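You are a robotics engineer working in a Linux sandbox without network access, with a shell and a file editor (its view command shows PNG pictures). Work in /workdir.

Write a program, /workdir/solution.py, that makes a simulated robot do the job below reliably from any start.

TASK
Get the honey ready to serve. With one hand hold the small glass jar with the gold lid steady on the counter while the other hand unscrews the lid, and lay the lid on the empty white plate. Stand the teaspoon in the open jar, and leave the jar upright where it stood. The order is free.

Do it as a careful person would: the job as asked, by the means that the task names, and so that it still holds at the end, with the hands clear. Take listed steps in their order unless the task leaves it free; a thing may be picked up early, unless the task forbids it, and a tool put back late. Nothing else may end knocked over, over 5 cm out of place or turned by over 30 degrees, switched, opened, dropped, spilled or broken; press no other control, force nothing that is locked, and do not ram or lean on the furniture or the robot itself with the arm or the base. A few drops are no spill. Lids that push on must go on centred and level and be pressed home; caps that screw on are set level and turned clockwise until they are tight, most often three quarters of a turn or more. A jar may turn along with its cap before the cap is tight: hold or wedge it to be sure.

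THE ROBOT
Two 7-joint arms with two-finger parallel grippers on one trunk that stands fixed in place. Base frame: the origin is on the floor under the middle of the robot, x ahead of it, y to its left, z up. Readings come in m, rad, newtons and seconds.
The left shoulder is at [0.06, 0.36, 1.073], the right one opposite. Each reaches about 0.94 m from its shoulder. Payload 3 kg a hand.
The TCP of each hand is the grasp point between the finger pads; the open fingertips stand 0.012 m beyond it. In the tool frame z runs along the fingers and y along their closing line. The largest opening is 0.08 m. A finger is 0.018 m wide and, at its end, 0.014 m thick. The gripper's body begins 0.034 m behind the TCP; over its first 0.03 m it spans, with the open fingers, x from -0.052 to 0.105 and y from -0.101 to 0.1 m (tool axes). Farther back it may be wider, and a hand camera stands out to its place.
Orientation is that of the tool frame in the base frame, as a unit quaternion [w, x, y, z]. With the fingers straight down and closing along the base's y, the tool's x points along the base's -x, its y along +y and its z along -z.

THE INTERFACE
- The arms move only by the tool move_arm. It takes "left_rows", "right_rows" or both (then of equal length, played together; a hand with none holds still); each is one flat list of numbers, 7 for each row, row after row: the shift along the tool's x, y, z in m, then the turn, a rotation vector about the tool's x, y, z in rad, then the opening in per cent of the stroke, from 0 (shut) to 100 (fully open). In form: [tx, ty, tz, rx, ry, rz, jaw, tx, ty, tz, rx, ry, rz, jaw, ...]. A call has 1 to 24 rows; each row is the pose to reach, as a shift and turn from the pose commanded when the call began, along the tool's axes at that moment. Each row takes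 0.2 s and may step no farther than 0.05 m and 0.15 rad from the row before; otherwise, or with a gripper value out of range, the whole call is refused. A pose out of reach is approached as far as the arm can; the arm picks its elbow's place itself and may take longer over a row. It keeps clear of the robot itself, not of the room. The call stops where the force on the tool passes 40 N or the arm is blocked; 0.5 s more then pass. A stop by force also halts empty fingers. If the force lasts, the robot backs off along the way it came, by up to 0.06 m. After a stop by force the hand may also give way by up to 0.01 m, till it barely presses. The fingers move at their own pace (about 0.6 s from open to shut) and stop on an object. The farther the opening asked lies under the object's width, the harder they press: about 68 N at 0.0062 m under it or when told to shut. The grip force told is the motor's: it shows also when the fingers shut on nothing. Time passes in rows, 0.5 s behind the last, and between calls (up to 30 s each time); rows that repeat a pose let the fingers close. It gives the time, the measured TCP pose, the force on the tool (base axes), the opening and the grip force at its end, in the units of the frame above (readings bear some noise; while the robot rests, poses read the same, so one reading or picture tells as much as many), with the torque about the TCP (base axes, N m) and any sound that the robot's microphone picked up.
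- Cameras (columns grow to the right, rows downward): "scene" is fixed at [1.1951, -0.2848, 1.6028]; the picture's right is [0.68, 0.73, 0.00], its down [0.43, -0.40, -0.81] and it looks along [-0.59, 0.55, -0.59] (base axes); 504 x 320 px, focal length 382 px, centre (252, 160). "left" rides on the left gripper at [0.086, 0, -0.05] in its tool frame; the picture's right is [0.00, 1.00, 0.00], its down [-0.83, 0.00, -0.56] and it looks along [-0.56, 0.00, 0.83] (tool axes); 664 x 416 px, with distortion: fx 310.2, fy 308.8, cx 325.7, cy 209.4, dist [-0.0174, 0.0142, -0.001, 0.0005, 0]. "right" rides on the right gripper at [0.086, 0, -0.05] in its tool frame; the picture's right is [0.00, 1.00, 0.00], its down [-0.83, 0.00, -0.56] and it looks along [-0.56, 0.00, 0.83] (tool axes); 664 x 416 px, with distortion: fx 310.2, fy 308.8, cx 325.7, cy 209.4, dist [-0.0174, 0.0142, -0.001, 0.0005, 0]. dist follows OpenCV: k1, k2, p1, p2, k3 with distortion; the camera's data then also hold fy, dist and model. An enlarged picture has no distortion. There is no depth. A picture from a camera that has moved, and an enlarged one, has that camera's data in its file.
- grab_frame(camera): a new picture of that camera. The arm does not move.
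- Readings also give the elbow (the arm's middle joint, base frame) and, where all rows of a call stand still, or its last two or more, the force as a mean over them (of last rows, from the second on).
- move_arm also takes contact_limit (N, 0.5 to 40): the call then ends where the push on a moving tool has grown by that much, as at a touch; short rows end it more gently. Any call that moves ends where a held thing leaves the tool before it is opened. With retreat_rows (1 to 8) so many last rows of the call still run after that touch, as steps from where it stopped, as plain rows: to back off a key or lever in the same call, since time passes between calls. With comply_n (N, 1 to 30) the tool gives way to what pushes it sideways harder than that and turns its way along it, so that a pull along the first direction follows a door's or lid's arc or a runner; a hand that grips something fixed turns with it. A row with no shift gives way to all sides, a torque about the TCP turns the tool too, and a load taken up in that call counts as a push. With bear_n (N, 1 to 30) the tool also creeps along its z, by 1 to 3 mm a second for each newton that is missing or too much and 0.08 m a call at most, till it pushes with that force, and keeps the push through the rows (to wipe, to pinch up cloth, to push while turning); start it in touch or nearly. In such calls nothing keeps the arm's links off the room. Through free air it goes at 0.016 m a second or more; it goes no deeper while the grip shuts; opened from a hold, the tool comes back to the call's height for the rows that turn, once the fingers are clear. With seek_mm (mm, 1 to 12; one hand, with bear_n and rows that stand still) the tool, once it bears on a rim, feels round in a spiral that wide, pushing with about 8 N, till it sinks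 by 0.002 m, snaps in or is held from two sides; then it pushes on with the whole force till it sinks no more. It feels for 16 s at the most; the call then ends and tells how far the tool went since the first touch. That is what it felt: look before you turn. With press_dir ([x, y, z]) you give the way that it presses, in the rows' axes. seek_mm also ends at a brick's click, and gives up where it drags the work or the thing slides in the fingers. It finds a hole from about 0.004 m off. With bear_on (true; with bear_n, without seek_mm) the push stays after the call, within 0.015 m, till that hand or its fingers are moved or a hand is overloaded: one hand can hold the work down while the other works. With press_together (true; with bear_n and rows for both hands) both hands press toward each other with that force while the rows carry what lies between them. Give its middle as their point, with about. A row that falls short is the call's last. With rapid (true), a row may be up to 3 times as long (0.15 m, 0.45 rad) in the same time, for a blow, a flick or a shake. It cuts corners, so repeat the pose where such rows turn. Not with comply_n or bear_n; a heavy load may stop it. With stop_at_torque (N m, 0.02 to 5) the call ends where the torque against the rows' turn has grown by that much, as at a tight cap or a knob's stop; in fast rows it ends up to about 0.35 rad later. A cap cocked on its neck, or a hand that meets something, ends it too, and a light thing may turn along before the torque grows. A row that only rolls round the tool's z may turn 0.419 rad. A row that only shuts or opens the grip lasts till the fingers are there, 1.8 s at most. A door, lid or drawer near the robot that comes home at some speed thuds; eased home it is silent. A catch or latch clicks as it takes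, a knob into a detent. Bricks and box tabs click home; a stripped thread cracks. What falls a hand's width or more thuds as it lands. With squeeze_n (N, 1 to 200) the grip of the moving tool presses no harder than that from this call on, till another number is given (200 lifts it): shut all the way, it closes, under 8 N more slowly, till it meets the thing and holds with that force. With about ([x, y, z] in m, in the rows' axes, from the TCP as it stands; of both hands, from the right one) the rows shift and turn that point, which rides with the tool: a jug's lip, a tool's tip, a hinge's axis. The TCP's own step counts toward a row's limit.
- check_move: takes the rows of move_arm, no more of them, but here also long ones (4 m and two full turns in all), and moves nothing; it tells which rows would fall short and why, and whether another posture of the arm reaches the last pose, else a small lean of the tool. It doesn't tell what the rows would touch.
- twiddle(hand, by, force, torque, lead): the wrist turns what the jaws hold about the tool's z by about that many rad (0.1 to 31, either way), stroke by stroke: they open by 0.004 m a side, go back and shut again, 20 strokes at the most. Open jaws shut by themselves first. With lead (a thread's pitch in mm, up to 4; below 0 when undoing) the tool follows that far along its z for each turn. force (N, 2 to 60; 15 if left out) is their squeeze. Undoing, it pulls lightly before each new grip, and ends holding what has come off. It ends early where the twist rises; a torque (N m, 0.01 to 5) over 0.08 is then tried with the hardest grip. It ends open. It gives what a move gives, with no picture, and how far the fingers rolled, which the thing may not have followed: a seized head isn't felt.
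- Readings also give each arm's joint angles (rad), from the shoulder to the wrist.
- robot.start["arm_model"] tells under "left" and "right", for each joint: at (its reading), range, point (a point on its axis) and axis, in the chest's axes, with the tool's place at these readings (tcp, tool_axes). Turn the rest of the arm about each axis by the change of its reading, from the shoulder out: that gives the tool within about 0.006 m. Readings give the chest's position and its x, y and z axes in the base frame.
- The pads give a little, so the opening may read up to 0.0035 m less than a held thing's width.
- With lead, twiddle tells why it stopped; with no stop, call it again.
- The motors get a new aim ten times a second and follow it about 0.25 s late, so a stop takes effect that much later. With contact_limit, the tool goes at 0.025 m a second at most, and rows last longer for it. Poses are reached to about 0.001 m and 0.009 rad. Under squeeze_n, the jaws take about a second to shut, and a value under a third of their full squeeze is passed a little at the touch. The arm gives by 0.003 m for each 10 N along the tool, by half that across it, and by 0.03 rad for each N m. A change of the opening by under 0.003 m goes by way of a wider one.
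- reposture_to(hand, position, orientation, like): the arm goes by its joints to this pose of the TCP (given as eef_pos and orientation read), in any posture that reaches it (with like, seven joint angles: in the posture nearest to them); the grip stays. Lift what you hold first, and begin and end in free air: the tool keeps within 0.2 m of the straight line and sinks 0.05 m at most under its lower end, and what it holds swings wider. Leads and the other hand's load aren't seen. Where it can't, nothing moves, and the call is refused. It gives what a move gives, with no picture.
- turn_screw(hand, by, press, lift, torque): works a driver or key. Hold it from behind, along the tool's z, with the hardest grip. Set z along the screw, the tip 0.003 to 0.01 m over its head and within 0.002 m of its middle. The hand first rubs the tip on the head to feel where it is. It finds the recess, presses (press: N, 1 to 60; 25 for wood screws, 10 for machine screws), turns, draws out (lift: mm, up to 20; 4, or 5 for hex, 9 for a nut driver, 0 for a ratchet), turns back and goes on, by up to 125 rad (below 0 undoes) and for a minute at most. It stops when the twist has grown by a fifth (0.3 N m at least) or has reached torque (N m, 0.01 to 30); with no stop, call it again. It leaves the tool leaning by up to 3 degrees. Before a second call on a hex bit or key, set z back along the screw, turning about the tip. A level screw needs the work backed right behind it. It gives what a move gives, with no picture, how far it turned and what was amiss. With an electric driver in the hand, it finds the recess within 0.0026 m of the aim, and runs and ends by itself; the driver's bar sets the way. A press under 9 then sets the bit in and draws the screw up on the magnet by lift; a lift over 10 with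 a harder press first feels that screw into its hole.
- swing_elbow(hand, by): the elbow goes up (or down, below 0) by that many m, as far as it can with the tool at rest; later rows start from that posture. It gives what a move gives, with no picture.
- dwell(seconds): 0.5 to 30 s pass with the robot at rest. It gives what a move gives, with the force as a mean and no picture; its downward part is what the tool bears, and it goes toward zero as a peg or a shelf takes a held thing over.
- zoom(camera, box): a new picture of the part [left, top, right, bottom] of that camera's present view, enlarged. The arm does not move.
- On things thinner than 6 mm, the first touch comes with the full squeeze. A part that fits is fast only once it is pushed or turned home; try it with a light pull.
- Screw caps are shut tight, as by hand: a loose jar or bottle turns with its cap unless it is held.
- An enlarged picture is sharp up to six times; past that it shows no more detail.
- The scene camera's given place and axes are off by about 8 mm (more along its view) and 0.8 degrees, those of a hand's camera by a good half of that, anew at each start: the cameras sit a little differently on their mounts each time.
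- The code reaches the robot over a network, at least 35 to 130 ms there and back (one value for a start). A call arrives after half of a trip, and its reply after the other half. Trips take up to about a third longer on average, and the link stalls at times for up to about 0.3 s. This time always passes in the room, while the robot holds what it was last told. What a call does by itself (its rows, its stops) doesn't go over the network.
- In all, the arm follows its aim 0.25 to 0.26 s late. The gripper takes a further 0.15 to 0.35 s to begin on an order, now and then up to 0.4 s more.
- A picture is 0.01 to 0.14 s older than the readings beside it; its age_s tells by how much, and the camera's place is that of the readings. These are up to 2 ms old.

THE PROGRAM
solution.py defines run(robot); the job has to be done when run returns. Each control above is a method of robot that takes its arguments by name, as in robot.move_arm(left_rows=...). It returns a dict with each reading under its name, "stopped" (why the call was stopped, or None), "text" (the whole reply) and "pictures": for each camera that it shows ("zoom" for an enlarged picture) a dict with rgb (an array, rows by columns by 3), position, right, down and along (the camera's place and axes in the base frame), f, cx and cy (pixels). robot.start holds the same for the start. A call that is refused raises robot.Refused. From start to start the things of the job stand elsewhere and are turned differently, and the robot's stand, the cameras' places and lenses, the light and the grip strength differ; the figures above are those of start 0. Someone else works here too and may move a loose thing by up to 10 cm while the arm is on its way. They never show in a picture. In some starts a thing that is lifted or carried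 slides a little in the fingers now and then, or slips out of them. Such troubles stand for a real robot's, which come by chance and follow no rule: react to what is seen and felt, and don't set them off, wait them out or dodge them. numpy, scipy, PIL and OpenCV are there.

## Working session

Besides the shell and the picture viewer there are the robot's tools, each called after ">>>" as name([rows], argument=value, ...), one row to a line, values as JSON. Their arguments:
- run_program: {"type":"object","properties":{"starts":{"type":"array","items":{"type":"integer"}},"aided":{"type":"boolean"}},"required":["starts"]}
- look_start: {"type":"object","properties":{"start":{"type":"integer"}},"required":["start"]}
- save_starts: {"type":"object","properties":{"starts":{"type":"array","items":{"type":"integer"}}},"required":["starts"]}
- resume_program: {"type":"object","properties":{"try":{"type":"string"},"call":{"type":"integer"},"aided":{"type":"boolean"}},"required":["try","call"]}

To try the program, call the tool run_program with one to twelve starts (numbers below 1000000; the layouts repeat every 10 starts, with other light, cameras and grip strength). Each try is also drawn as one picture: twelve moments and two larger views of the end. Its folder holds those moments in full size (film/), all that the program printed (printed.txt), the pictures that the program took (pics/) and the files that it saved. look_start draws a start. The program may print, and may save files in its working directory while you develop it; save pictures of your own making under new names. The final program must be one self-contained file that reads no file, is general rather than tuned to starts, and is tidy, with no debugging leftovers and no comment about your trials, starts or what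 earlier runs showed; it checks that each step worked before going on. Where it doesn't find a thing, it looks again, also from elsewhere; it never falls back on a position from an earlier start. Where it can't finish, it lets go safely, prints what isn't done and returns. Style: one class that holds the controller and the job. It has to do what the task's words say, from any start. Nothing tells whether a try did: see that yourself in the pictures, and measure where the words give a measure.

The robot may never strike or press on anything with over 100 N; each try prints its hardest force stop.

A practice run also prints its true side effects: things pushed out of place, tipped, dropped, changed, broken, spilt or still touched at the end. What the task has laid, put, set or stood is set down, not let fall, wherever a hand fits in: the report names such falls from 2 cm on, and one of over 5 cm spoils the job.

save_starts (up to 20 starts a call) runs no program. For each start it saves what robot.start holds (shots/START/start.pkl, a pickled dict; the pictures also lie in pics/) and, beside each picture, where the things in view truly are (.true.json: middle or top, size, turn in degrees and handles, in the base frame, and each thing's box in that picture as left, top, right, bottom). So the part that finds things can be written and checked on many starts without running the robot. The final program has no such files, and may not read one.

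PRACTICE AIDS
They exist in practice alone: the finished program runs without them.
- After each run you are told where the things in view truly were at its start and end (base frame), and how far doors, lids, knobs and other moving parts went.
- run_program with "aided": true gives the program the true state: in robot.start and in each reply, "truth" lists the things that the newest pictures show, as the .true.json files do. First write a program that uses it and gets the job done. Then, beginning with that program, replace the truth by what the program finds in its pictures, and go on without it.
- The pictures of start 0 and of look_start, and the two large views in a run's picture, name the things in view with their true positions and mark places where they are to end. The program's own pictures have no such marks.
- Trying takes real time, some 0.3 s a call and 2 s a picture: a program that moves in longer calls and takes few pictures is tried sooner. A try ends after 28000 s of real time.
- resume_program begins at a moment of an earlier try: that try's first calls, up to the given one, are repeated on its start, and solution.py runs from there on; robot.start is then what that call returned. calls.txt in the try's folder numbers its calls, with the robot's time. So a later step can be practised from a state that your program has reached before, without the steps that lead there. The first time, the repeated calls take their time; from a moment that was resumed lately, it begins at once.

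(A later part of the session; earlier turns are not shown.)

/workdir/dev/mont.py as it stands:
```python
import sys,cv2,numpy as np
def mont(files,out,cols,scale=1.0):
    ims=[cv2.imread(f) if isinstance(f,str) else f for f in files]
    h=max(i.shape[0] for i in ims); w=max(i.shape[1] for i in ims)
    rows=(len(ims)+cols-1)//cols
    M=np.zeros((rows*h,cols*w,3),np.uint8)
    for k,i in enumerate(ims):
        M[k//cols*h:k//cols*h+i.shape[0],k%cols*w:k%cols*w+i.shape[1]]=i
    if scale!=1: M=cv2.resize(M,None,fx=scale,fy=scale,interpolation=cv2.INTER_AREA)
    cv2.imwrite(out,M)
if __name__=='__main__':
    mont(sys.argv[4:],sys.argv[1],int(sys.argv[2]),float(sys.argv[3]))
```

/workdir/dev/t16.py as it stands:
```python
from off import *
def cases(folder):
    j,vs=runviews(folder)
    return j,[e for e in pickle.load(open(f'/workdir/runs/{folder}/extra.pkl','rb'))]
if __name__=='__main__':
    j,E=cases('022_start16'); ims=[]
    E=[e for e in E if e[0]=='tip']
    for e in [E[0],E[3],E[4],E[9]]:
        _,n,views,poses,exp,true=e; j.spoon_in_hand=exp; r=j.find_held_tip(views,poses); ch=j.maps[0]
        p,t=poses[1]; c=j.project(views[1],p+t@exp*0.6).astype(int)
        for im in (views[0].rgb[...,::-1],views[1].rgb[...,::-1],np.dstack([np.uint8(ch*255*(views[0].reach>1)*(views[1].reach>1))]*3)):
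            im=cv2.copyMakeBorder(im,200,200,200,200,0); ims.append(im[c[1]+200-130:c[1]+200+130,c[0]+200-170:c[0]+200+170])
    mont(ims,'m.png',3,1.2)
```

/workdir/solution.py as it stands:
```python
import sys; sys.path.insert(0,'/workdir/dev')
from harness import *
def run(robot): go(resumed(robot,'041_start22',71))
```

```bash
cd /workdir; cat src/50_handle.py src/60_jar.py
```

```text
    # ------------------------------------------------------------ handling

    def way_in(self, place, tool):
        """Three poses that lead to a grasp: down from a safe height, then along the fingers."""
        short = place - BACK_OFF * tool[:, 2]
        return [(np.append(short[:2], max(short[2] + 0.02, self.counter + HOVER)), tool), (short, tool), (place, tool)]

    def has_lost(self, hand):
        return bool(self.held[hand]) and self.width(hand) < max(0.001, self.grip_width[hand] - 0.025)

    def check_hold(self, hand):
        if self.has_lost(hand):
            raise Setback(f"the {self.held[hand]} has slipped out of the {hand} hand")

    def check_free(self, hand, stopped):
        """Check a move on which nothing should be met or lost."""
        self.check_hold(hand)
        if stopped:
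            raise Setback(f"the {hand} hand was stopped: {stopped}")

    def free_move(self, hand, place, tool=None, **options):
        self.check_free(hand, self.move(hand, place, tool, **options))

    def touch_down(self, hand, depth, step=0.0015):
        """Lower the hand gently by up to that depth; tells whether it met something."""
        stopped = self.shift(hand, -depth * UP, step=step, contact_limit=2.5)
        self.check_hold(hand)
        return bool(stopped)

    def grasp(self, hand, name, least, most):
        """Shut the fingers and check by their width that they have the thing."""
        if not least < self.set_jaw(hand, 0, SQUEEZE) < most:
            if name != "lid" or self.jar_open:
                self.unsure[name] = self.at[name][:2]
            raise Setback(f"the {hand} hand has not got the {name}")
        self.held[hand] = name
        self.grip_width[hand] = self.width(hand)

    def carry_lid(self, hand):
        place, tool = self.pose(hand)
        self.load[hand] = np.array([(*(tool.T @ (-LID_HEIGHT / 2 * UP)), LID_RADIUS)])
        self.things.pop("lid", None)
        self.lid_set_down = False

    def carry_spoon(self, hand, tip):
        """Remember that the hand has the spoon, with the tip at that place in the tool frame."""
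        self.spoon_in_hand = tip
        self.load[hand] = np.array([(*(part * tip), 0.016) for part in (0.88, 0.65, 0.4)])
        self.things.pop("spoon", None)

    def let_go(self, hand):
        """Open the fingers and leave by the way in; what they held wants a new look."""
        place, tool = self.pose(hand)
        name, load = self.held[hand], self.load[hand]
        if name and (name != "lid" or self.jar_open):
            self.unsure[name] = (place + tool @ load[-1, :3] if len(load) else place)[:2]
        self.held[hand], self.load[hand] = None, np.zeros((0, 4))
        if self.jaw[hand] == 0:
            self.set_jaw(hand, min(self.width(hand) + 0.018, OPENING))
        if place[2] < self.counter + HOVER - 0.01:
            for place, _ in self.way_in(place, tool)[1::-1]:
                self.move(hand, place, step=0.015)
        if self.jaw[hand] < OPENING:
            self.set_jaw(hand, OPENING)

    def put_away(self):
        """Lay the spoon or the lid on a free spot of the counter."""
        hand = self.holder_of("spoon") or self.holder_of("lid")
        name, pitch, camera_up, reach = self.held[hand], LID_PITCH, True, 0.0
        if name == "spoon":
            angle = np.degrees(np.arctan2(*self.spoon_in_hand[::2]))
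            pitch, camera_up, reach = np.clip(abs(angle) + 8, 50, 90), angle > 0, 0.045
        self.park(OTHER[hand])
        for spot in self.free_spots(name, self.pose(hand)[0], 0.2)[:30]:
            paths = [[(self.spot(spot, height) - reach * self.heading(azimuth), self.aim(azimuth, pitch, camera_up))
                      for height in (HOVER, 0.08, 0.018)] for azimuth in -SIDE[hand] * np.arange(0, 91, 30)]
            choice = self.choose(hand, paths, seeds=6, touching=("counter",))
            if choice is not None:
                self.travel(hand, choice[1][0])
                self.touch_down(hand, HOVER - 0.06, step=0.005) or self.touch_down(hand, 0.06)
                return self.let_go(hand)
        raise Setback(f"there is no free spot for the {name}")

    def recover(self):
        """Get the hands clear after a setback; a lid or spoon that is still well held is kept."""
        for hand in sorted(HANDS, key=lambda hand: self.held[hand] == "jar"):
            name = self.held[hand]
            if name == "spoon" and not self.has_lost(hand) or name == "lid" and self.jar_open and not self.has_lost(hand):
                place = self.pose(hand)[0]
                over_jar = self.apart("jar", place) < 0.07
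                rise = self.counter + (JAR_HEIGHT + SPOON_LENGTH if over_jar and name == "spoon" else HOVER) - place[2]
                self.shift(hand, max(rise, 0) * UP, step=0.01)
                if not self.has_lost(hand):
                    continue
            elif name == "jar":
                self.shift(hand, -(CARRY_LIFT + 0.01) * UP, step=0.0015, contact_limit=2.5)
            self.let_go(hand)

    # ------------------------------------------------------------- the jar

    def hold_pose(self, jar, azimuth, lift=0.0):
        return self.spot(jar, HOLD_HEIGHT + lift) - 0.004 * self.heading(azimuth), self.aim(azimuth, HOLD_PITCH)

    def take_jar(self, hand, azimuth, posture):
        self.travel(hand, posture)
        self.sight("jar", self.look(hand))
        self.free_move(hand, *self.way_in(*self.hold_pose(self.at["jar"], azimuth))[1], step=0.02)
        self.sight("jar", self.look(hand))
        self.unsure["jar"] = self.at["jar"]
        self.free_move(hand, *self.hold_pose(self.at["jar"], azimuth), step=0.005, contact_limit=3)
        self.grasp(hand, "jar", 2 * JAR_RADIUS - 0.006, 2 * JAR_RADIUS + 0.003)
        self.homes.setdefault("jar", self.unsure.pop("jar"))

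    def press_jar_down(self, hand):
        place, tool = self.pose(hand)
        self.play(hand, [(place, tool)] * 5, bear_n=10, press_dir=(-tool.T @ UP).tolist(), bear_on=True)

    def plan_carrying(self, goal):
        """Hand, azimuth, first posture and line to carry the jar to the goal, round other things and unturned; or None."""
        way = goal - self.at["jar"]
        aside = np.array([-way[1], way[0]]) / (np.linalg.norm(way) + 1e-6)
        parts = np.linspace(0, 1, 13)[:, None]
        bows = (0, 0.03, -0.03, 0.06, -0.06, 0.1, -0.1)
        lines = [self.at["jar"] + parts * way + bow * np.sin(np.pi * parts) * aside for bow in bows]
        for line in sorted(lines, key=lambda line: -np.minimum(self.room_for("jar", line), JAR_RADIUS + 0.02).sum()):
            plans = []
            for hand in HANDS if line[:, 0].min() > min(self.front + 0.05, *line[[0, -1], 0]) - 0.001 else ():
                azimuths = -SIDE[hand] * np.arange(-30, 136, 15)
                paths = [self.way_in(*self.hold_pose(line[0], azimuth))
                         + [self.hold_pose(place, azimuth, CARRY_LIFT) for place in line[::2]]
                         + self.way_in(*self.hold_pose(goal, azimuth))[::-1] for azimuth in azimuths]
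                scores, postures = self.rate(hand, paths, touching=("jar",), other=False)
                if scores.max() > 0:
                    plans.append((scores.max(), hand, azimuths[scores.argmax()], postures[scores.argmax(), 0], line))
            if plans:
                return max(plans, key=lambda plan: plan[0])[1:]
        return None

    def carry_jar(self, hand, azimuth, posture, line):
        self.park(OTHER[hand])
        self.take_jar(hand, azimuth, posture)
        self.free_move(hand, self.pose(hand)[0] + CARRY_LIFT * UP, step=0.006)
        corners = [self.pose(hand)] + [self.hold_pose(place, azimuth, CARRY_LIFT) for place in line[1:]]
        poses = self.along(corners, 0.015)
        self.check_free(hand, self.play(hand, poses + poses[-1:], contact_limit=4))
        if not self.touch_down(hand, CARRY_LIFT + 0.008):
            raise Setback("the jar has found no footing")
        self.let_go(hand)

    def move_jar(self, near, wanted_gap, suits):
        """Carry the jar to a free spot for which suits() holds."""
        stood = self.at["jar"]
        for spot in self.free_spots("jar", near, wanted_gap)[:30]:
            self.note("jar", spot)
            self.things["jar"].append((*spot, JAR_RADIUS + 0.02, self.counter + JAR_HEIGHT))
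            suitable = suits()
            self.note("jar", stood)
            carrying = suitable and self.plan_carrying(spot)
            if carrying:
                return self.carry_jar(*carrying)
        raise Setback("there is no better spot for the jar")

    def return_jar(self):
        plan = self.plan_carrying(self.homes["jar"])
        if plan is None:
            raise Setback("the jar can't be carried back")
        self.carry_jar(*plan)

    def plate_hand(self):
        return "left" if self.at["plate"][1] > 0 else "right"

    def lid_pose(self, azimuth, lift=0.0):
        return self.spot(self.at["jar"], LID_TOP + lift), self.aim(azimuth, LID_PITCH)

    def plan_strokes(self, hold_azimuth, hold_posture):
        """First and last azimuth of the widest strokes that the holding hand leaves room for, and a posture; or None."""
        swings = [hold_azimuth + 180 + np.array([first, first + sweep]) for sweep in (2 * WIDEST_SWING, 50, 35)
                  for first in np.unique(np.linspace(-WIDEST_SWING, WIDEST_SWING - sweep, 3))]
        paths = [self.way_in(*self.lid_pose((first + last) / 2))
                 + [self.lid_pose(first + part * (last - first)) for part in (0.25, 0, 0.25, 0.5, 0.75, 1)]
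                 for first, last in swings]
        choice = self.choose(self.plate_hand(), paths, merit=np.ptp(swings, axis=1) / 40,
                             touching=("jar", "hand"), other=hold_posture)
        return choice and (*swings[choice[0]], choice[1][0])

    def plan_holding(self):
        """Azimuth and first posture of a hold on the jar that lets the hand on the plate's side work, or None."""
        holder = OTHER[self.plate_hand()]
        azimuths = -SIDE[holder] * np.arange(40, 131, 10)
        paths = [self.way_in(*self.hold_pose(self.at["jar"], azimuth)) for azimuth in azimuths]
        scores, postures = self.rate(holder, paths, touching=("jar",), other=False)
        plans = []
        for n in np.flatnonzero(scores > 0):
            strokes = self.plan_strokes(azimuths[n], postures[n, -1])
            if strokes:
                plans.append((scores[n] + (strokes[1] - strokes[0]) / 40, azimuths[n], postures[n, 0]))
        return max(plans, key=lambda plan: plan[0])[1:] if plans else None

    def bring_jar_near(self):
        self.move_jar(0.75 * np.array(WORK_SPOT) + 0.25 * self.at["jar"], 0.15, self.plan_holding)

    def open_jar(self):
        """Hold the jar down with one hand and unscrew the lid with the hand on the plate's side."""
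        opener = self.plate_hand()
        plan = self.plan_holding()
        if plan is None:
            return self.bring_jar_near()
        self.park(opener)
        self.take_jar(OTHER[opener], *plan)
        self.press_jar_down(OTHER[opener])
        strokes = self.plan_strokes(plan[0], self.joints(OTHER[opener]))
        if strokes is None:
            raise Setback("the lid is out of reach")
        first, last, posture = strokes
        self.travel(opener, posture)
        self.sight("jar", self.look(opener))
        self.free_move(opener, *self.lid_pose((first + last) / 2, 0.02), step=0.015)
        self.free_move(opener, *self.lid_pose((first + last) / 2), step=0.004, contact_limit=4)
        self.unscrew(opener, first, last)
        self.jar_open = True
        self.carry_lid(opener)
        self.free_move(opener, *self.lid_pose((first + last) / 2, 0.025), turn=0.08)
        self.free_move(opener, self.pose(opener)[0] - 0.05 * self.pose(opener)[1][:, 2], step=0.015)

    def unscrew(self, hand, first, last):
        """Turn the lid anticlockwise, stroke by stroke, till a light pull lifts it off."""
        for _ in range(int(720 / (last - first))):
            rise, next_rise = np.minimum(THREAD_PITCH / 360 * (self.lid_turned + np.array([0, last - first])), 0.003)
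            self.free_move(hand, *self.lid_pose(first, rise))
            self.grasp(hand, "lid", 2 * LID_RADIUS - 0.006, 2 * LID_RADIUS + 0.003)
            self.free_move(hand, *self.lid_pose(last, next_rise), turn=0.09)
            self.lid_turned += last - first
            if self.lid_turned >= 270:
                if not self.shift(hand, 0.015 * UP, step=0.001, contact_limit=4):
                    return
                self.free_move(hand, *self.lid_pose(last, next_rise))
                self.press_jar_down(OTHER[hand])
            self.held[hand] = None
            self.set_jaw(hand, OPENING)
        raise Setback("the lid does not come off")

    # ------------------------------------------------------------- the lid

    def lid_paths(self, place):
        """Ways to come down on a place with the lid, or on the lid, from all sides."""
        return [[(self.spot(place, height), self.aim(azimuth, LID_PITCH))
                 for height in (HOVER, 0.08, PLATE_WELL + LID_HEIGHT)] for azimuth in range(-150, 181, 15)]

    def plan_laying(self, hand, **setting):
        """The pose that lays the lid on the plate, as near its middle as may be, and the first posture; or None."""
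        inward = self.chains[hand]["points"][1, :2] - self.at["plate"]
        for off in (0, 0.02, 0.035):
            paths = self.lid_paths(self.at["plate"] + off * inward / np.linalg.norm(inward))
            choice = self.choose(hand, paths, seeds=6, touching=("plate", "counter", "lid"), **setting)
            if choice is not None:
                return paths[choice[0]][-1], choice[1][0]
        return None

    def lay_lid(self):
        hand = self.holder_of("lid")
        plan = self.plan_laying(hand)
        if plan is None:
            self.park(OTHER[hand])
            plan = self.plan_laying(hand)
        if plan is None:
            return self.put_away()
        (place, tool), posture = plan
        self.travel(hand, posture)
        self.sight("plate", self.look(hand))
        self.free_move(hand, place + 0.025 * UP, tool, step=0.02)
        if not self.touch_down(hand, 0.035):
            raise Setback("the lid has not met the plate")
        self.let_go(hand)
        self.lid_set_down = True

    def pick_lid(self):
        hand = self.plate_hand()
        self.park(OTHER[hand])
        paths = self.lid_paths(self.at["lid"])
        choice = self.choose(hand, paths, seeds=6, touching=("plate", "counter", "lid"))
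        if choice is None:
            return self.clear_jar_from("lid")
        self.travel(hand, choice[1][0])
        self.sight("lid", self.look(hand))
        self.free_move(hand, self.spot(self.at["lid"], 0.045), paths[choice[0]][-1][1], step=0.02)
        self.touch_down(hand, 0.035)
        self.grasp(hand, "lid", 2 * LID_RADIUS - 0.006, 2 * LID_RADIUS + 0.003)
        self.carry_lid(hand)
        self.free_move(hand, self.pose(hand)[0] + 0.06 * UP, step=0.012)

    def clear_jar_from(self, name):
        """Make room for the hand by a thing that can't be picked up."""
        if self.apart("jar", self.at[name]) > 0.2:
            raise Setback(f"the {name} is out of reach")
        self.move_jar(self.at["jar"], 0.18, lambda: self.apart("jar", self.at[name]) > 0.2)
```

```bash
cd /workdir; cat src/70_spoon.py src/80_plate.py src/90_job.py
```

```text
    # ----------------------------------------------------------- the spoon

    def spoon_grasp(self, lean, camera_up):
        """The pose with the fingers' lowest corners on the counter by the handle's end, and the tip in its frame."""
        middle, ahead = self.spot(self.at["spoon"]), self.heading(self.at["spoon"][2])
        tool = self.aim(self.at["spoon"][2], 90 - lean, camera_up)
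        corner = middle - (0.055 - 0.0003 * lean) * ahead
        place = corner - tool @ (-FINGER_HALF_WIDTH if camera_up else FINGER_HALF_WIDTH, 0, FINGER_TIP)
        return place, tool, tool.T @ (middle + SPOON_LENGTH / 2 * ahead + 0.004 * UP - place)

    def plan_picking(self, hands, grips, rate_use):
        """Hand, grip and first posture to pick the spoon up, or None; rate_use(hand, tip) rates what is to follow."""
        plans = []
        for hand, (rank, grip) in itertools.product(hands, enumerate(grips)):
            place, tool, tip = self.spoon_grasp(*grip)
            sights = [self.aim(self.at["spoon"][2], pitch, grip[1]) for pitch in ((58, 75) if grip[1] else (85,))]
            paths = [[self.viewpoint(self.spot(self.at["spoon"]), sight, 0.24), (place + 0.06 * UP, tool),
                      (place, tool)] for sight in sights]
            scores, postures = self.rate(hand, paths, touching=("spoon", "counter"), jaw=0.03, other=False)
            use = rate_use(hand, tip) if scores.max() > 0 else -1
            if use > 0:
                plans.append((scores.max() + use - 0.1 * rank, hand, grip, postures[scores.argmax(), 0]))
        return max(plans, key=lambda plan: plan[0])[1:] if plans else None

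    def pick_spoon(self, hand, grip, posture):
        self.park(OTHER[hand])
        self.travel(hand, posture)
        self.sight("spoon", self.look(hand))
        place, tool, tip = self.spoon_grasp(*grip)
        self.jaw[hand] = 0.03
        self.unsure["spoon"] = self.at["spoon"][:2]
        self.free_move(hand, place + 0.06 * UP, tool)
        self.free_move(hand, place + 0.025 * UP, tool, step=0.015)
        if not self.touch_down(hand, 0.031) or self.pose(hand)[0][2] > place[2] + 0.004:
            raise Setback("the fingers have not come down beside the spoon")
        if self.set_jaw(hand, 0, 6) < 0.001:
            self.false_spoons.append(self.at["spoon"])
            del self.things["spoon"]
        self.grasp(hand, "spoon", 0.001, 0.012)
        del self.unsure["spoon"]
        self.carry_spoon(hand, tip)
        self.tries_with_spoon = 0
        self.free_move(hand, self.pose(hand)[0] + 0.06 * UP, step=0.012)

    def standing_path(self, tip, azimuth):
        """Poses that bring the spoon upright over the jar from the side, lower it to the bottom and back off."""
        angle = np.degrees(np.arctan2(*tip[::2]))
        tool = self.aim(azimuth, 92 - abs(angle), angle < 0)
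        place = self.spot(self.at["jar"], JAR_FLOOR) - 0.004 * self.heading(azimuth) - tool @ tip
        return [(place + 0.115 * UP - 0.09 * self.heading(azimuth), tool), (place + 0.115 * UP, tool),
                (place + 0.06 * UP, tool)] + self.way_in(place, tool)[::-1]

    def plan_standing(self, hand, tip, azimuths=None, **setting):
        """Score, azimuth and postures of the best way to stand the spoon: crosswise and clear of the counter's edge."""
        azimuths = -SIDE[hand] * np.arange(-60, 136, 15) if azimuths is None else np.array(azimuths)
        paths = [self.standing_path(tip, azimuth) for azimuth in azimuths]
        scores, postures = self.rate(hand, paths, seeds=8, touching=("jar", "counter"), **setting)
        risks = self.edge_risk(np.array([path[0][0] for path in paths]))
        scores += (scores > 0) * (2 + 0.3 * np.cos(np.radians(azimuths + 65 * SIDE[hand])) - 1.5 * risks.clip(0, 1))
        return scores.max(), azimuths[scores.argmax()], postures[scores.argmax()]

    def post_watcher(self, watcher, azimuth, postures):
        """Bring the free hand's camera to where it sees the spoon over the jar, best aslant from the front."""
        ways = list(itertools.product((-140, -125, -110, -95, -80, 80, 95, 110, 125, 140), (15, 0)))
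        paths = [[self.viewpoint(self.spot(self.at["jar"], JAR_HEIGHT + 0.04), self.aim(azimuth + turn, pitch), 0.3)]
                 for turn, pitch in ways]
        rated = [self.rate(watcher, paths, other=posture) for posture in postures[[0, 3]]]
        scores = np.minimum(rated[0][0], rated[1][0])
        if scores.max() <= 0:
            raise Setback("the other hand can't watch the jar")
        merit = np.array([-abs(abs(turn) - 120) / 30 for turn, _ in ways])
        merit += self.rng.uniform(0, self.tries_with_spoon - 1, len(ways))
        self.travel(watcher, rated[0][1][np.argmax(np.where(scores > 0, scores + merit, -np.inf)), 0])

    def sight_tip(self, hand, empty, view):
        """See how the spoon lies in the fingers; gives how far its tip is from where it was thought to be."""
        expected, tip = self.spoon_in_hand, self.find_held_tip(empty, view, self.pose(hand))
        self.check_hold(hand)
        if tip is None:
            raise Setback("the spoon is not to be seen in the hand")
        self.carry_spoon(hand, tip)
        return np.linalg.norm(tip - expected)

    def aim_spoon(self, hand, azimuth):
        """Bring the tip over the jar's mouth, as the other hand's camera sees it; gives the pose at the bottom."""
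        empty = self.look(OTHER[hand])
        self.sight("jar", empty)
        for _ in range(3):
            self.free_move(hand, *self.standing_path(self.spoon_in_hand, azimuth)[1])
            surprise = self.sight_tip(hand, empty, self.look(OTHER[hand]))
            if self.plan_standing(hand, self.spoon_in_hand, [azimuth], start=self.joints(hand))[0] < 0:
                raise Setback("the spoon has turned too far in the fingers")
            if surprise < 0.015:
                return self.standing_path(self.spoon_in_hand, azimuth)[3]
        raise Setback("the spoon keeps turning in the fingers")

    def fetch_spoon(self):
        """Pick the spoon up in a way that lets it be stood in the jar."""
        plan = self.plan_picking(HANDS, SPOON_GRIPS, lambda hand, tip: self.plan_standing(hand, tip, other=False)[0])
        if plan is not None:
            return self.pick_spoon(*plan)
        tip = self.spoon_grasp(*SPOON_GRIPS[0])[2]
        if all(self.plan_standing(hand, tip, other=False)[0] < 0 for hand in HANDS):
            return self.bring_jar_near()
        return self.clear_jar_from("spoon")

    def stand_spoon(self):
        hand = self.holder_of("spoon")
        self.tries_with_spoon += 1
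        score, azimuth, postures = self.plan_standing(hand, self.spoon_in_hand, other=False)
        if score < 0:
            return self.put_away()
        if self.tries_with_spoon > 1:
            self.park(OTHER[hand])
        self.travel(hand, postures[0])
        self.post_watcher(OTHER[hand], azimuth, postures)
        place, tool = self.aim_spoon(hand, azimuth)
        self.free_move(hand, place + 0.11 * UP, tool)
        if self.touch_down(hand, 0.085, step=0.005):
            raise Setback("the spoon has met the jar's rim")
        if not self.touch_down(hand, 0.045):
            raise Setback("the spoon has not met the jar's bottom")
        self.let_go(hand)
        self.things["jar"].append((*self.at["jar"], 0.045, self.counter + SPOON_LENGTH))

    # ----------------------------------------------------------- the plate
    # A plate that is beyond the hand's reach is walked nearer with the spoon, and pushed back with the lid on it.

    def swing_path(self, tip, side, sweep, slant, dip):
        """Poses in which the edge of the spoon's bowl tips the plate onto its foot and swings it round that point.

        The fingers close along the load, so that the spoon doesn't turn between them.
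        """
        away = self.at["plate"] - self.chains[self.plate_hand()]["points"][1, :2]
        azimuth = np.degrees(np.arctan2(*away[::-1]))
        outward = [self.heading(azimuth + 180 - side * angle) for angle in 15 + sweep * np.linspace(0.25, 1.25, 5)]
        way = (tip - SPOON_PIVOT) / np.linalg.norm(tip - SPOON_PIVOT)
        load = np.sign(slant) * (UP - 0.25 * outward[2])
        tool = Rotation.align_vectors([self.aim(azimuth + slant, dip)[:, 2], load], [way, (0, 1, 0)],
                                      weights=[np.inf, 1])[0].as_matrix()
        bowl = tool @ (tip - 0.014 * way + 0.003 * np.cross((0, 1, 0), way))
        arc = [self.spot(self.at["plate"]) + PLATE_FOOT * outward[0] + 0.042 * out - bowl for out in outward]
        places = ([arc[0] + 0.055 * UP - 0.1 * self.heading(azimuth), arc[0] + 0.04 * UP]
                  + [place + 0.017 * UP for place in arc] + [arc[-1] + 0.045 * UP])
        return [(place, tool) for place in places]

    def plan_swing(self, hand, tip, side, widest, **setting):
        """Score, shape and first posture of the widest swing that the arm can make."""
        def over_counter(shape):
            place, tool = self.swing_path(tip, *shape)[2]
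            return min(place[2] + HAND_BALLS[:, :3] @ tool[2] - HAND_BALLS[:, 3]) > self.counter + 0.012

        shapes = list(filter(over_counter, itertools.product(
            [side], widest * np.array([1, 0.75, 0.5, 0.3]), SIDE[hand] * np.array([15, 25, 35]), (32, 35, 38))))
        scores, postures = self.rate(hand, [self.swing_path(tip, *shape) for shape in shapes], seeds=10,
                                     touching=("plate", "spoon", "counter"), jaw=0, **setting)
        best = np.argmax((scores > 0) * (scores + [shape[1] / 15 for shape in shapes]))
        return scores[best], shapes[best], postures[best, 0]

    def fetch_lever(self):
        """Pick the spoon up in a way that lets it reach the plate; the jar may have to make room first."""
        def rate_swings(hand, tip):
            return min(self.plan_swing(hand, tip, side, 60, other=False)[0] for side in (-1, 1))

        def plan_fetching():
            return self.plan_picking([self.plate_hand()], [LEVER_GRIP], rate_swings)

        plan = plan_fetching()
        if plan is None:
            return self.move_jar(np.array(WORK_SPOT), 0.15, lambda: plan_fetching() and self.plan_holding())
        return self.pick_spoon(*plan)

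    def plate_too_far(self):
        return self.plan_laying(self.plate_hand(), other=False) is None

    def swing_plate(self):
        """Walk the plate one step nearer, on the side that undoes the turn it has got so far."""
        hand, side, seen_at = self.holder_of("spoon"), 1 if self.plate_turned > 0 else -1, self.at["plate"]
        self.tries_with_spoon += 1
        widest = min((abs(self.plate_turned) + 20 * self.plate_too_far()) / 0.7, 80)
        score, shape, posture = self.plan_swing(hand, self.spoon_in_hand, side, widest)
        if score < 0:
            return self.put_away()
        self.travel(hand, posture)
        empty = self.look_from_afar(seen_at)
        self.sight("plate", empty)
        self.free_move(hand, *self.swing_path(self.spoon_in_hand, *shape)[1], step=0.015)
        self.sight_tip(hand, empty, self.look_from_afar(seen_at))
        score, shape, _ = self.plan_swing(hand, self.spoon_in_hand, side, widest, start=self.joints(hand))
        if score < 0:
            raise Setback("the spoon has turned too far in the fingers")
        before = self.unsure["plate"] = self.at["plate"]
        self.homes.setdefault("plate", before)
        _, above, *swing, clear = self.swing_path(self.spoon_in_hand, *shape)
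        self.free_move(hand, *above, step=0.008, turn=0.06)
        self.check_free(hand, self.play(hand, self.along([above, *swing], 0.004), contact_limit=8))
        self.free_move(hand, *clear, step=0.003)
        after = self.find_plate([self.look_from_afar(before)], before)
        if after is not None and np.linalg.norm(after - before) < 1.4 * PLATE_FOOT:
            self.note("plate", after)
            self.plate_turned -= side * np.degrees(2 * np.arcsin(self.apart("plate", before) / 2 / PLATE_FOOT))
            if self.apart("plate", before) > 0.005:
                self.tries_with_spoon = 0

    def pushing_path(self, short):
        """Poses in which two fingertips push the plate by its rim to that far short of where it stood."""
        way = self.homes["plate"] - self.at["plate"]
        azimuth = np.degrees(np.arctan2(*way[::-1]))
        ahead, tool = self.heading(azimuth), self.aim(azimuth, 42)
        first = self.spot(self.at["plate"], 0.025) - (PLATE_RADIUS + 0.03) * ahead
        last = self.spot(self.homes["plate"], 0.025) - (PLATE_RADIUS + 0.01 + short) * ahead
        return [(first + 0.12 * UP, tool), (first, tool), (last, tool)] + self.way_in(last - 0.015 * ahead, tool)[::-1]

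    def push_plate_back(self):
        hand = self.plate_hand()
        self.park(OTHER[hand])
        shorts = np.arange(0, 0.04, 0.004)
        choice = self.choose(hand, [self.pushing_path(short) for short in shorts], merit=-100 * shorts,
                             touching=("plate", "lid"), jaw=0.03)
        if choice is None:
            raise Setback("the plate can't be pushed back")
        self.travel(hand, choice[1][0])
        self.sight("plate", self.look(hand))
        _, first, last, clear, *_ = self.pushing_path(shorts[choice[0]])
        self.jaw[hand] = 0.03
        self.free_move(hand, first[0] + 0.03 * UP, first[1], step=0.02)
        self.free_move(hand, *first, step=0.004, contact_limit=3)
        self.unsure.update(plate=self.homes["plate"], lid=self.homes["plate"])
        self.free_move(hand, *last, step=0.004, contact_limit=12)
        self.free_move(hand, *clear, step=0.006)
        self.let_go(hand)

    # ------------------------------------------------------------- the job

    def lid_laid(self):
        return self.lid_set_down and "lid" in self.things and self.apart("lid", self.at["plate"]) < 0.06

    def astray(self, name, slack):
        return name in self.homes and self.apart(name, self.homes[name]) > slack

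    def release_jar(self):
        self.let_go(self.holder_of("jar"))

    def next_step(self):
        """What is to be done now, or None when all is done."""
        if not self.surveyed:
            return self.survey
        if self.holder_of("jar") and not self.holder_of("lid"):
            return self.release_jar
        if self.unsure:
            return self.locate
        if self.holder_of("lid"):
            return self.lay_lid
        plate_next = not self.lid_laid() and (abs(self.plate_turned) > 12 or self.plate_too_far())
        spoon_next = self.lid_laid() and not self.astray("plate", 0.042) and not self.spoon_stands
        if self.holder_of("spoon"):
            if self.tries_with_spoon == 2 or not (plate_next or spoon_next):
                return self.put_away
            return self.swing_plate if plate_next else self.stand_spoon
        if plate_next:
            return self.fetch_lever
        if not self.lid_laid():
            return self.pick_lid if self.jar_open else self.open_jar
        if not self.spoon_stands:
            return self.fetch_spoon if spoon_next else self.push_plate_back
        if self.astray("jar", 0.015):
            return self.return_jar
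        return None if self.inspected else self.inspect

    def attempt(self, step, *arguments):
        """Run a step; tells whether it went through."""
        try:
            step(*arguments)
        except (Setback, self.robot.Refused) as trouble:
            print(f"Setback: {trouble}")
            return False
        return True

    def wind_up(self):
        """Leave nothing in the hands, the jar in its place if it can be, and the arms clear."""
        self.attempt(self.recover)
        for hand in HANDS:
            if self.held[hand] and not self.attempt(self.put_away):
                self.attempt(self.touch_down, hand, 0.3)
                self.attempt(self.let_go, hand)
        if self.astray("jar", 0.015) and "jar" not in self.unsure and not self.attempt(self.return_jar):
            self.attempt(self.recover)
        for hand in HANDS:
            self.attempt(self.park, hand)

    def report(self):
        goals = {"unscrewing the lid": self.jar_open, "laying the lid on the plate": self.lid_laid(),
                 "standing the spoon in the jar": self.spoon_stands,
                 "leaving the jar where it stood": not self.astray("jar", 0.03),
                 "leaving the plate where it stood": not self.astray("plate", 0.05),
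                 "a last look at it all": self.inspected and not self.unsure}
        undone = [goal for goal, done in goals.items() if not done]
        print("Not done: " + "; ".join(undone) + "." if undone else "The honey is ready to serve.")

    def work(self):
        failures = 0
        for _ in range(MOST_STEPS):
            step = self.next_step()
            if step is None or failures == MOST_FAILURES_IN_A_ROW:
                break
            if self.attempt(step):
                failures = 0
            else:
                failures += 1
                self.attempt(self.recover)
        self.wind_up()
        self.report()


def run(robot):
    HoneyJob(robot).work()
```

```bash
cd /workdir; cat dev/harness.py; cat dev/ed.py; cat dev/off.py; cat dev/t22.py; tail -60 runs/042_start22/log.txt
```

```text
import sys,pickle,time,traceback,functools,os; sys.path.insert(0,'/workdir/dev')
from main import *
np.set_printoptions(precision=4,suppress=True,linewidth=200)
STEPS=('survey','open_jar','carry_jar','take_jar','unscrew','lay_lid','pick_spoon','stand_spoon','return_jar','locate','tour','pick_lid','swing_plate','push_plate_back','put_away','recover','inspect','move_jar','aim_spoon','release_jar','wind_up','found_at_jar','post_watcher','fetch_spoon','fetch_lever')
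NAMES={'lid':'lid','jar':'honey jar','spoon':'teaspoon','plate':'side plate'}
class Dev(HoneyJob):
    fault=None
    def __init__(s,robot):
        s.f=open('log.txt','w'); s.n=0; s.T={}; s.views=[]; s.tag=''; s.snaps={}; s.extra=[]
        super().__init__(robot); s.upd(robot.start)
    def log(s,*a): print('[%d %.0fs]'%(s.n,s.state['t']),*a,file=s.f,flush=True)
    def upd(s,r):
        t=r.get('truth')
        if t:
            for o in (t['things'] if isinstance(t,dict) else t):
                if 'centre' in o and o['name'] in NAMES.values():
                    new=(np.array(o['centre']),o['yaw'],o['tilt']); old=s.T.get(o['name'])
                    if old is None or np.linalg.norm(old[0]-new[0])>0.0015 or abs(old[1]-new[1])>2 or abs(old[2]-new[2])>1: s.log('   TRUTH',o['name'],*new)
                    s.T[o['name']]=new
    def call(s,control,**k):
        if s.fault: s.fault(s,control,k)
        try: r=super().call(control,**k)
        except s.robot.Refused as e:
            s.log('REFUSED',control,e); raise
        s.n+=1
        h=k.get('hand') or ('left' if 'left_rows' in k else 'right' if 'right_rows' in k else None)
        ex=[l[:70] for l in r['text'].split('\n') if not l.startswith(('left','right','chest','t:','taken','truth'))and 'times;' not in l and len(l)<400]
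        if h: s.log(control,h,{a:b for a,b in k.items() if a not in('left_rows','right_rows','hand','position','orientation','like','press_dir')},'p',s.pose(h)[0],'F',r[h+'_ft_force'],'T',r[h+'_torque'],'w',s.width(h),'clr',np.round(s.clearance(h,s.joints(h)),3).ravel(),ex or '')
        s.upd(r); return r
    def read_picture(s,cam,pic):
        v=super().read_picture(cam,pic); s.views.append((s.n,s.tag,v,dict(s.T),dict(s.held),s.jar_open,s.spoon_stands)); return v
    def save(s):
        pickle.dump((s.views,s.counter,s.mounts,getattr(s,'start0',None) or dict(s.robot.start),s.bare,s.front),open('views.pkl','wb')); pickle.dump(s.snaps,open('snaps.pkl','wb')); pickle.dump(s.extra,open('extra.pkl','wb'))
    def find_held_tip(s,empty,view,pose):
        r=super().find_held_tip(empty,view,pose); true=None
        if 'teaspoon' in s.T:
            p,t=pose; true=t.T@(s.T['teaspoon'][0]-p)
        ang=lambda v: None if v is None else (round(float(np.degrees(np.arctan2(v[0],v[2]))),1),round(float(np.linalg.norm(v)),4))
        s.log('    held_tip expected',ang(s.spoon_in_hand),'found',ang(r),'true centre',ang(true),'y',None if true is None else true[1].round(4),'score %.2f'%s.debug)
        s.extra.append(('tip',s.n,empty,view,pose,s.spoon_in_hand,true)); return r
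    def spoon_in_jar(s,view):
        r=super().spoon_in_jar(view); s.log('    spoon_in_jar',r,np.round(s.debug,3)); s.extra.append(('in',s.n,view,s.at['jar'],dict(s.T))); return r
    def plan_swing(s,*a,**k):
        r=super().plan_swing(*a,**k)
        if s.tag=='swing_plate': s.log('    plan_swing',np.round(r[0],2),np.round(r[1]),'turned %.0f'%s.plate_turned)
        return r
    def verdict(s):
        T=s.T
        if len(T)<4: return ''
        return 'TRUE lid-plate %.3f h %.3f tilt %d | spoon-jar %.3f h %.3f | jar tilt %d'%(np.linalg.norm((T['lid'][0]-T['side plate'][0])[:2]),T['lid'][0][2]-0.925,T['lid'][2],np.linalg.norm((T['teaspoon'][0]-T['honey jar'][0])[:2]),T['teaspoon'][0][2]-0.925,T['honey jar'][2])
def wrap(name):
    f=getattr(HoneyJob,name,None)
    if f is None: return
    def g(s,*a,**k):
        s.log('==',name,[x for x in a if isinstance(x,(str,int,float,np.number,tuple))],list(s.unsure) if name=='locate' else ''); old=s.tag; s.tag=name
        s.snaps.setdefault(s.n,pickle.dumps({k:v for k,v in s.__dict__.items() if k not in('robot','f','views','snaps','debug','state','chains','maps','extra','fault','start0','tag')}))
        try: return f(s,*a,**k)
        except Setback as e: s.log('SETBACK',name,e); raise
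        finally: s.tag=old
    setattr(Dev,name,g)
for n in STEPS: wrap(n)
def wrapf(name,thing):
    f=getattr(HoneyJob,name)
    def g(s,views,*a,**k):
        s.debug=None; r=f(s,views,*a,**k)
        d=s.debug[:2] if isinstance(s.debug,tuple) else s.debug
        s.log('   ',name,len(views),'->',r,'score',None if d is None else np.round(d,2),'err mm',None if r is None or thing not in s.T else ((r[:2]-s.T[thing][0][:2])*1000).round(1))
        return r
    setattr(Dev,name,g)
for n,t in (('find_lid','lid'),('find_plate','side plate'),('find_spoon','teaspoon'),('find_mouth','honey jar')): wrapf(n,t)
def go(j):
    t=time.process_time()
    try: j.work()
    except Exception as e: print('FAIL',j.n,repr(e)); j.log(traceback.format_exc())
    j.save(); print('calls',j.n,'cpu %.0f'%(time.process_time()-t),j.verdict())
def run(robot): go(Dev(robot))

def resumed(robot,folder,n=None):
    import types
    views,counter,mounts,start,bare,front=pickle.load(open(f'/workdir/runs/{folder}/views.pkl','rb'))
    now=dict(robot.start); j=Dev(types.SimpleNamespace(start=start)); j.robot=robot; j.state.update(now)
    j.counter,j.mounts,j.bare,j.front=counter,mounts,bare,front
    if n is not None:
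        j.__dict__.update(pickle.loads(pickle.load(open(f'/workdir/runs/{folder}/snaps.pkl','rb'))[n]))
    j.start0=start; j.upd(now)
    return j
import re
def sub(path,old,new):
    path='/workdir/'+path
    s=open(path).read(); assert s.count(old)==1,(path,old,s.count(old)); open(path,'w').write(s.replace(old,new))
def replace_def(path,name,new):
    path='/workdir/'+path
    s=open(path).read()
    m=re.search(r'    def '+name+r'\(.*?(?=\n    def |\n    @|\n    # ---|\n\ndef |\Z)',s,re.S); assert m,name
    open(path,'w').write(s[:m.start()]+new.strip('\n')+'\n'+s[m.end():])
import sys,pickle,json,time,types; sys.path.insert(0,'/workdir/dev')
from main import *
from mont import mont
np.set_printoptions(precision=4,suppress=True,linewidth=200)
def truth(k):
    T={}
    for c in ('scene','left','right'):
        for o in json.load(open(f'/workdir/shots/{k%10}/pics/000_{c}.true.json'))['things']:
            if 'centre' in o: T[o['name']]=o
    return T
def load(k,run='011'):
    shots,start=pickle.load(open(f'/workdir/runs/{run}_start{k}/survey.pkl','rb'))
    j=HoneyJob(types.SimpleNamespace(start=start)); V=[]
    for c,p,st in shots:
        j.state.update(st); V.append(j.read_picture(c,p))
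    return j,V
def cal(k,run='011'):
    import os
    j,V=load(k,run); f=f'/workdir/dev/cal_{run}_{k}.pkl'
    if os.path.exists(f): j.counter,j.mounts=pickle.load(open(f,'rb'))
    else:
        j.calibrate(V[:3]); j.calibrate(V); pickle.dump((j.counter,j.mounts),open(f,'wb'))
    return j,V

def runviews(folder):
    views,counter,mounts,start,bare,front=pickle.load(open(f'/workdir/runs/{folder}/views.pkl','rb'))
    j=HoneyJob(types.SimpleNamespace(start=start)); j.counter,j.mounts,j.bare,j.front=counter,mounts,bare,front
    return j,views

def snap(folder,n):
    j,views=runviews(folder)
    S=pickle.load(open(f'/workdir/runs/{folder}/snaps.pkl','rb'))
    j.__dict__.update(pickle.loads(S[n])); return j,views
from t16 import *
ims=[]
for f in sys.argv[1:]:
  j,E=cases(f)
  for e in E:
    if e[0]!='tip': continue
    _,n,empty,view,pose,exp,true=e; j.spoon_in_hand=exp; r=j.find_held_tip(empty,view,pose); print(f,n,r,j.debug)
    p,t=pose; c=j.project(view,p+t@exp*0.5).astype(int)
    for k,im in enumerate((empty.rgb[...,::-1],view.rgb[...,::-1],np.dstack([np.uint8(j.maps*255)]*3))):
        im=im.copy()
        if k==2:
            for q,col in ((exp,(0,0,255)),(r,(0,255,0))):
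                if q is not None: cv2.circle(im,tuple(j.project(view,p+t@q).astype(int).tolist()),3,col,1)
        im=cv2.copyMakeBorder(im,200,200,200,200,0); ims.append(im[c[1]+200-110:c[1]+200+130,c[0]+200-150:c[0]+200+150])
mont(ims,'m.png',3 if len(ims)<10 else 6,1.6 if len(ims)<10 else 0.9)
[184 348s] reposture_to left {} p [0.6979 0.4301 1.1303] F [-0.2, -0.4, 0.0] T [-0.03, -0.01, 0.02] w 0.0 clr [0.189 0.12 ] 
[184 348s]    TRUTH teaspoon [0.704 0.456 0.932] -41.0 13
[184 348s] SETBACK swing_plate the spoon has slipped out of the left hand
[184 348s] == recover [] 
[185 349s] move_arm left {'squeeze_n': 200} p [0.6978 0.4299 1.1301] F [0.5, -0.2, -0.5] T [-0.02, -0.03, 0.01] w 0.0179 clr [0.189 0.12 ] 
[186 351s] move_arm left {'squeeze_n': 200} p [0.6978 0.4299 1.1301] F [0.8, -0.6, -1.6] T [-0.04, 0.0, 0.01] w 0.0801 clr [0.189 0.109] 
[186 351s] == locate [] ['spoon']
[187 353s] reposture_to left {} p [0.7038 0.4404 1.155 ] F [0.2, 0.3, 0.4] T [0.0, -0.01, 0.03] w 0.0801 clr [0.172 0.12 ] 
[189 354s]     find_spoon 1 -> [  0.7034   0.4573 321.    ] score 2.96 err mm [-0.6  1.3]
[189 354s] == fetch_lever [] 
[189 354s] == move_jar [0.15] 
[189 354s] SETBACK move_jar there is no better spot for the jar
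[189 354s] SETBACK fetch_lever there is no better spot for the jar
[189 354s] == recover [] 
[189 354s] == fetch_lever [] 
[189 354s] == move_jar [0.15] 
[189 354s] SETBACK move_jar there is no better spot for the jar
[189 354s] SETBACK fetch_lever there is no better spot for the jar
[189 354s] == recover [] 
[189 354s] == fetch_lever [] 
[189 354s] == move_jar [0.15] 
[189 354s] SETBACK move_jar there is no better spot for the jar
[189 354s] SETBACK fetch_lever there is no better spot for the jar
[189 354s] == recover [] 
[189 354s] == fetch_lever [] 
[189 354s] == move_jar [0.15] 
[189 354s] SETBACK move_jar there is no better spot for the jar
[189 354s] SETBACK fetch_lever there is no better spot for the jar
[189 354s] == recover [] 
[189 354s] == wind_up [] 
[189 354s] == recover [] 
[189 354s] == return_jar [] 
[189 354s] == carry_jar ['right', np.int64(60)] 
[190 371s] reposture_to left {} p [0.5838 0.5    1.2794] F [0.5, 0.1, 0.1] T [-0.01, -0.02, 0.02] w 0.0801 clr [0.202 0.232] 
[191 373s] reposture_to left {} p [0.4794 0.4729 1.3121] F [0.6, 0.0, -0.4] T [0.0, 0.01, -0.01] w 0.0801 clr [0.218 0.313] 
[192 375s] reposture_to left {} p [0.4201 0.4197 1.2644] F [-0.5, 0.5, -0.6] T [-0.01, 0.01, 0.03] w 0.0801 clr [0.232 0.329] 
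[192 375s] == take_jar ['right', np.int64(60)] 
[193 377s] reposture_to right {} p [ 0.5485 -0.1976  1.2555] F [0.2, -0.1, -0.8] T [0.01, 0.0, -0.03] w 0.08 clr [0.242 0.287] 
[194 379s] reposture_to right {} p [ 0.6302 -0.0303  1.2252] F [0.3, 0.6, 0.8] T [0.01, 0.0, 0.02] w 0.08 clr [0.235 0.232] 
[195 381s] reposture_to right {} p [0.6398 0.0942 1.0844] F [1.1, 0.3, 0.3] T [-0.04, 0.01, -0.03] w 0.08 clr [0.134 0.072] 
[197 382s]     find_lid 1 -> [0.6796 0.1613] score [0.93 0.61] err mm [-0.4 -0.7]
[198 384s] move_arm right {} p [0.6396 0.0933 0.994 ] F [-0.8, -0.2, -0.4] T [0.02, 0.0, 0.0] w 0.08 clr [0.044 0.024] 
[200 385s]     find_lid 1 -> [0.6796 0.1617] score [0.78 0.57] err mm [-0.4 -0.3]
[201 389s] move_arm right {'contact_limit': 3} p [0.6786 0.1578 0.985 ] F [1.1, 0.7, 0.3] T [0.01, 0.0, -0.01] w 0.08 clr [ 0.035 -0.   ] 
[202 391s] move_arm right {'squeeze_n': 60} p [0.6784 0.158  0.9852] F [-0.7, -0.1, 3.4] T [-0.02, -0.03, 0.01] w 0.0674 clr [ 0.035 -0.012] 
[203 392s] move_arm right {} p [0.6789 0.1581 1.0042] F [0.2, -0.1, -2.1] T [-0.02, -0.02, 0.0] w 0.0674 clr [ 0.055 -0.012] 
[203 392s]    TRUTH honey jar [0.681 0.162 0.992] -75.0 0
[203 392s]    TRUTH lid [0.681 0.162 1.036] -75.0 0
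[204 400s] move_arm right {'contact_limit': 4} p [0.8427 0.1331 1.0036] F [0.7, -0.7, -3.1] T [0.01, -0.04, 0.01] w 0.0674 clr [0.054 0.018] 
[204 400s]    TRUTH honey jar [0.845 0.137 0.991] -74.0 0
[204 400s]    TRUTH lid [0.845 0.137 1.036] -74.0 0
[205 404s] move_arm right {'contact_limit': 2.5} p [0.8423 0.1336 0.9854] F [0.2, 0.6, -0.7] T [-0.02, -0.02, 0.0] w 0.0674 clr [0.034 0.015] ['stopped in row 16 (right hand): the force on the tool changed by as mu']
[205 404s]    TRUTH honey jar [0.844 0.137 0.973] -74.0 0
[205 404s]    TRUTH lid [0.844 0.137 1.018] -74.0 0
[206 405s] move_arm right {'squeeze_n': 200} p [0.8423 0.1336 0.9854] F [0.3, -0.7, -0.3] T [-0.03, 0.05, -0.01] w 0.08 clr [0.034 0.015] 
[207 407s] move_arm right {} p [0.8045 0.0691 0.9941] F [-0.1, 0.7, -0.2] T [-0.02, 0.0, 0.04] w 0.08 clr [0.044 0.026] 
[208 410s] move_arm right {} p [0.806  0.0699 1.085 ] F [-0.1, 0.0, -0.5] T [0.0, -0.02, 0.01] w 0.08 clr [0.134 0.076] 
[209 411s] reposture_to right {} p [ 0.7402 -0.0665  1.2276] F [0.7, -0.9, 0.3] T [-0.02, 0.0, 0.01] w 0.08 clr [0.218 0.25 ] 
[210 414s] reposture_to right {} p [ 0.6007 -0.2295  1.2668] F [-0.6, 0.1, 0.0] T [-0.04, -0.02, 0.01] w 0.08 clr [0.241 0.302] 
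[211 415s] reposture_to right {} p [ 0.4198 -0.4195  1.2643] F [1.0, -0.4, -0.6] T [0.01, -0.02, 0.02] w 0.08 clr [0.233 0.284] 
```

```bash
cd /workdir; cat src/*.py > solution.py; cat dev/build.sh; grep -n "held_tip\|SETBACK\|plan_swing" runs/042_start22/log.txt | head -30; cd dev; sh build.sh; python3 t22.py 042_start22
```

```text
#!/bin/bash
cd /workdir; cat src/*.py > dev/main.py
6:[71 143s]     plan_swing 1.89 [-1. 29. 15. 38.] turned 0
16:[81 154s]     held_tip expected (40.5, 0.1142) found None true centre (36.2, 0.0464) y 0.0002 score 0.12
17:[81 154s] SETBACK swing_plate the spoon is not to be seen in the hand
22:[82 157s]     plan_swing 1.99 [-1. 29. 15. 38.] turned 0
28:[90 164s]     held_tip expected (40.5, 0.1142) found None true centre (36.3, 0.0473) y 0.0 score 0.12
29:[90 164s] SETBACK swing_plate the spoon is not to be seen in the hand
65:[113 216s]     plan_swing 1.96 [-1. 29. 15. 38.] turned 0
75:[123 226s]     held_tip expected (40.5, 0.1142) found None true centre (33.6, 0.041) y 0.0003 score 0.21
76:[123 226s] SETBACK swing_plate the spoon is not to be seen in the hand
81:[124 229s]     plan_swing 2.1 [-1. 29. 15. 38.] turned 0
91:[134 238s]     held_tip expected (40.5, 0.1142) found None true centre (32.2, 0.0383) y -0.0004 score 0.21
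92:[134 238s] SETBACK swing_plate the spoon is not to be seen in the hand
133:[160 298s] SETBACK pick_spoon the spoon has slipped out of the left hand
134:[160 298s] SETBACK fetch_lever the spoon has slipped out of the left hand
161:[182 344s]     plan_swing 1.58 [-1. 29. 15. 38.] turned 0
166:[184 348s] SETBACK swing_plate the spoon has slipped out of the left hand
175:[189 354s] SETBACK move_jar there is no better spot for the jar
176:[189 354s] SETBACK fetch_lever there is no better spot for the jar
180:[189 354s] SETBACK move_jar there is no better spot for the jar
181:[189 354s] SETBACK fetch_lever there is no better spot for the jar
185:[189 354s] SETBACK move_jar there is no better spot for the jar
186:[189 354s] SETBACK fetch_lever there is no better spot for the jar
190:[189 354s] SETBACK move_jar there is no better spot for the jar
191:[189 354s] SETBACK fetch_lever there is no better spot for the jar
042_start22 81 None 0.122841775
042_start22 90 None 0.122580945
042_start22 123 None 0.20894718
042_start22 134 None 0.21272016
```

>>> run_program(starts=[30], aided=true)

```text
start 30: the program ran to its end; ended at 439 s after 402 calls; force stops 0; side effects: none; picture: runs/043_start30/film.png
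truly, at the start (base frame, m): honey jar middle [0.588, 0.189, 0.973], turned 48.0 degrees; side plate middle [0.951, 0.407, 0.935], turned -27.0 degrees; teaspoon middle [0.651, 0.026, 0.932], turned 31.0 degrees; honey jar top [0.588, 0.189, 0.929], turned 48.0 degrees; lid middle [0.588, 0.189, 1.017], turned 48.0 degrees
truly, at the end (base frame, m): honey jar middle [0.588, 0.189, 0.973], turned 48.0 degrees; side plate middle [0.951, 0.407, 0.935], turned -27.0 degrees; teaspoon middle [0.651, 0.026, 0.932], turned 31.0 degrees; honey jar top [0.588, 0.189, 0.929], turned 48.0 degrees
Setback: the plate is not to be seen where it was
Setback: the plate is not to be seen where it was
Setback: the plate is not to be seen where it was
Setback: the plate is not to be seen where it was
Setback: the plate is not to be seen where it was
Setback: the plate is not to be seen where it was
Setback: the plate is not to be seen where it was
Setback: the plate is not to be seen where it was
Setback: the plate is not to be seen where it was
Setback: the plate is not to be seen where it was
Setback: the plate is not to be seen where it was
Setback: the plate is not to be seen where it was
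Setback: the plate is not to be seen where it was
Setback: the plate is not to be seen where it was
Setback: the plate is not to be seen where it was
Setback: the plate is not to be seen where it was
Setback: the plate is not to be seen where it was
Setback: the plate is not to be seen where it was
Setback: the plate is not to be seen where it was
Setback: the plate is not to be seen where it was
Setback: the plate is not to be seen where it was
Setback: the plate is not to be seen where it was
Setback: the plate is not to be seen where it was
Setback: the plate is not to be seen where it was
Setback: the plate is not to be seen where it was
Setback: the plate is not to be seen where it was
Setback: the plate is not to be seen where it was
Setback: the plate is not to be seen where it was
Setback: the plate is not to be seen where it was
Setback: the plate is not to be seen where it was
Setback: the plate is not to be seen where it was
Setback: the plate is not to be seen where it was
Setback: the plate is not to be seen where it was
Setback: the plate is not to be seen where it was
Not done: laying the lid on the plate; standing the spoon in the jar; a last look at it all.
```

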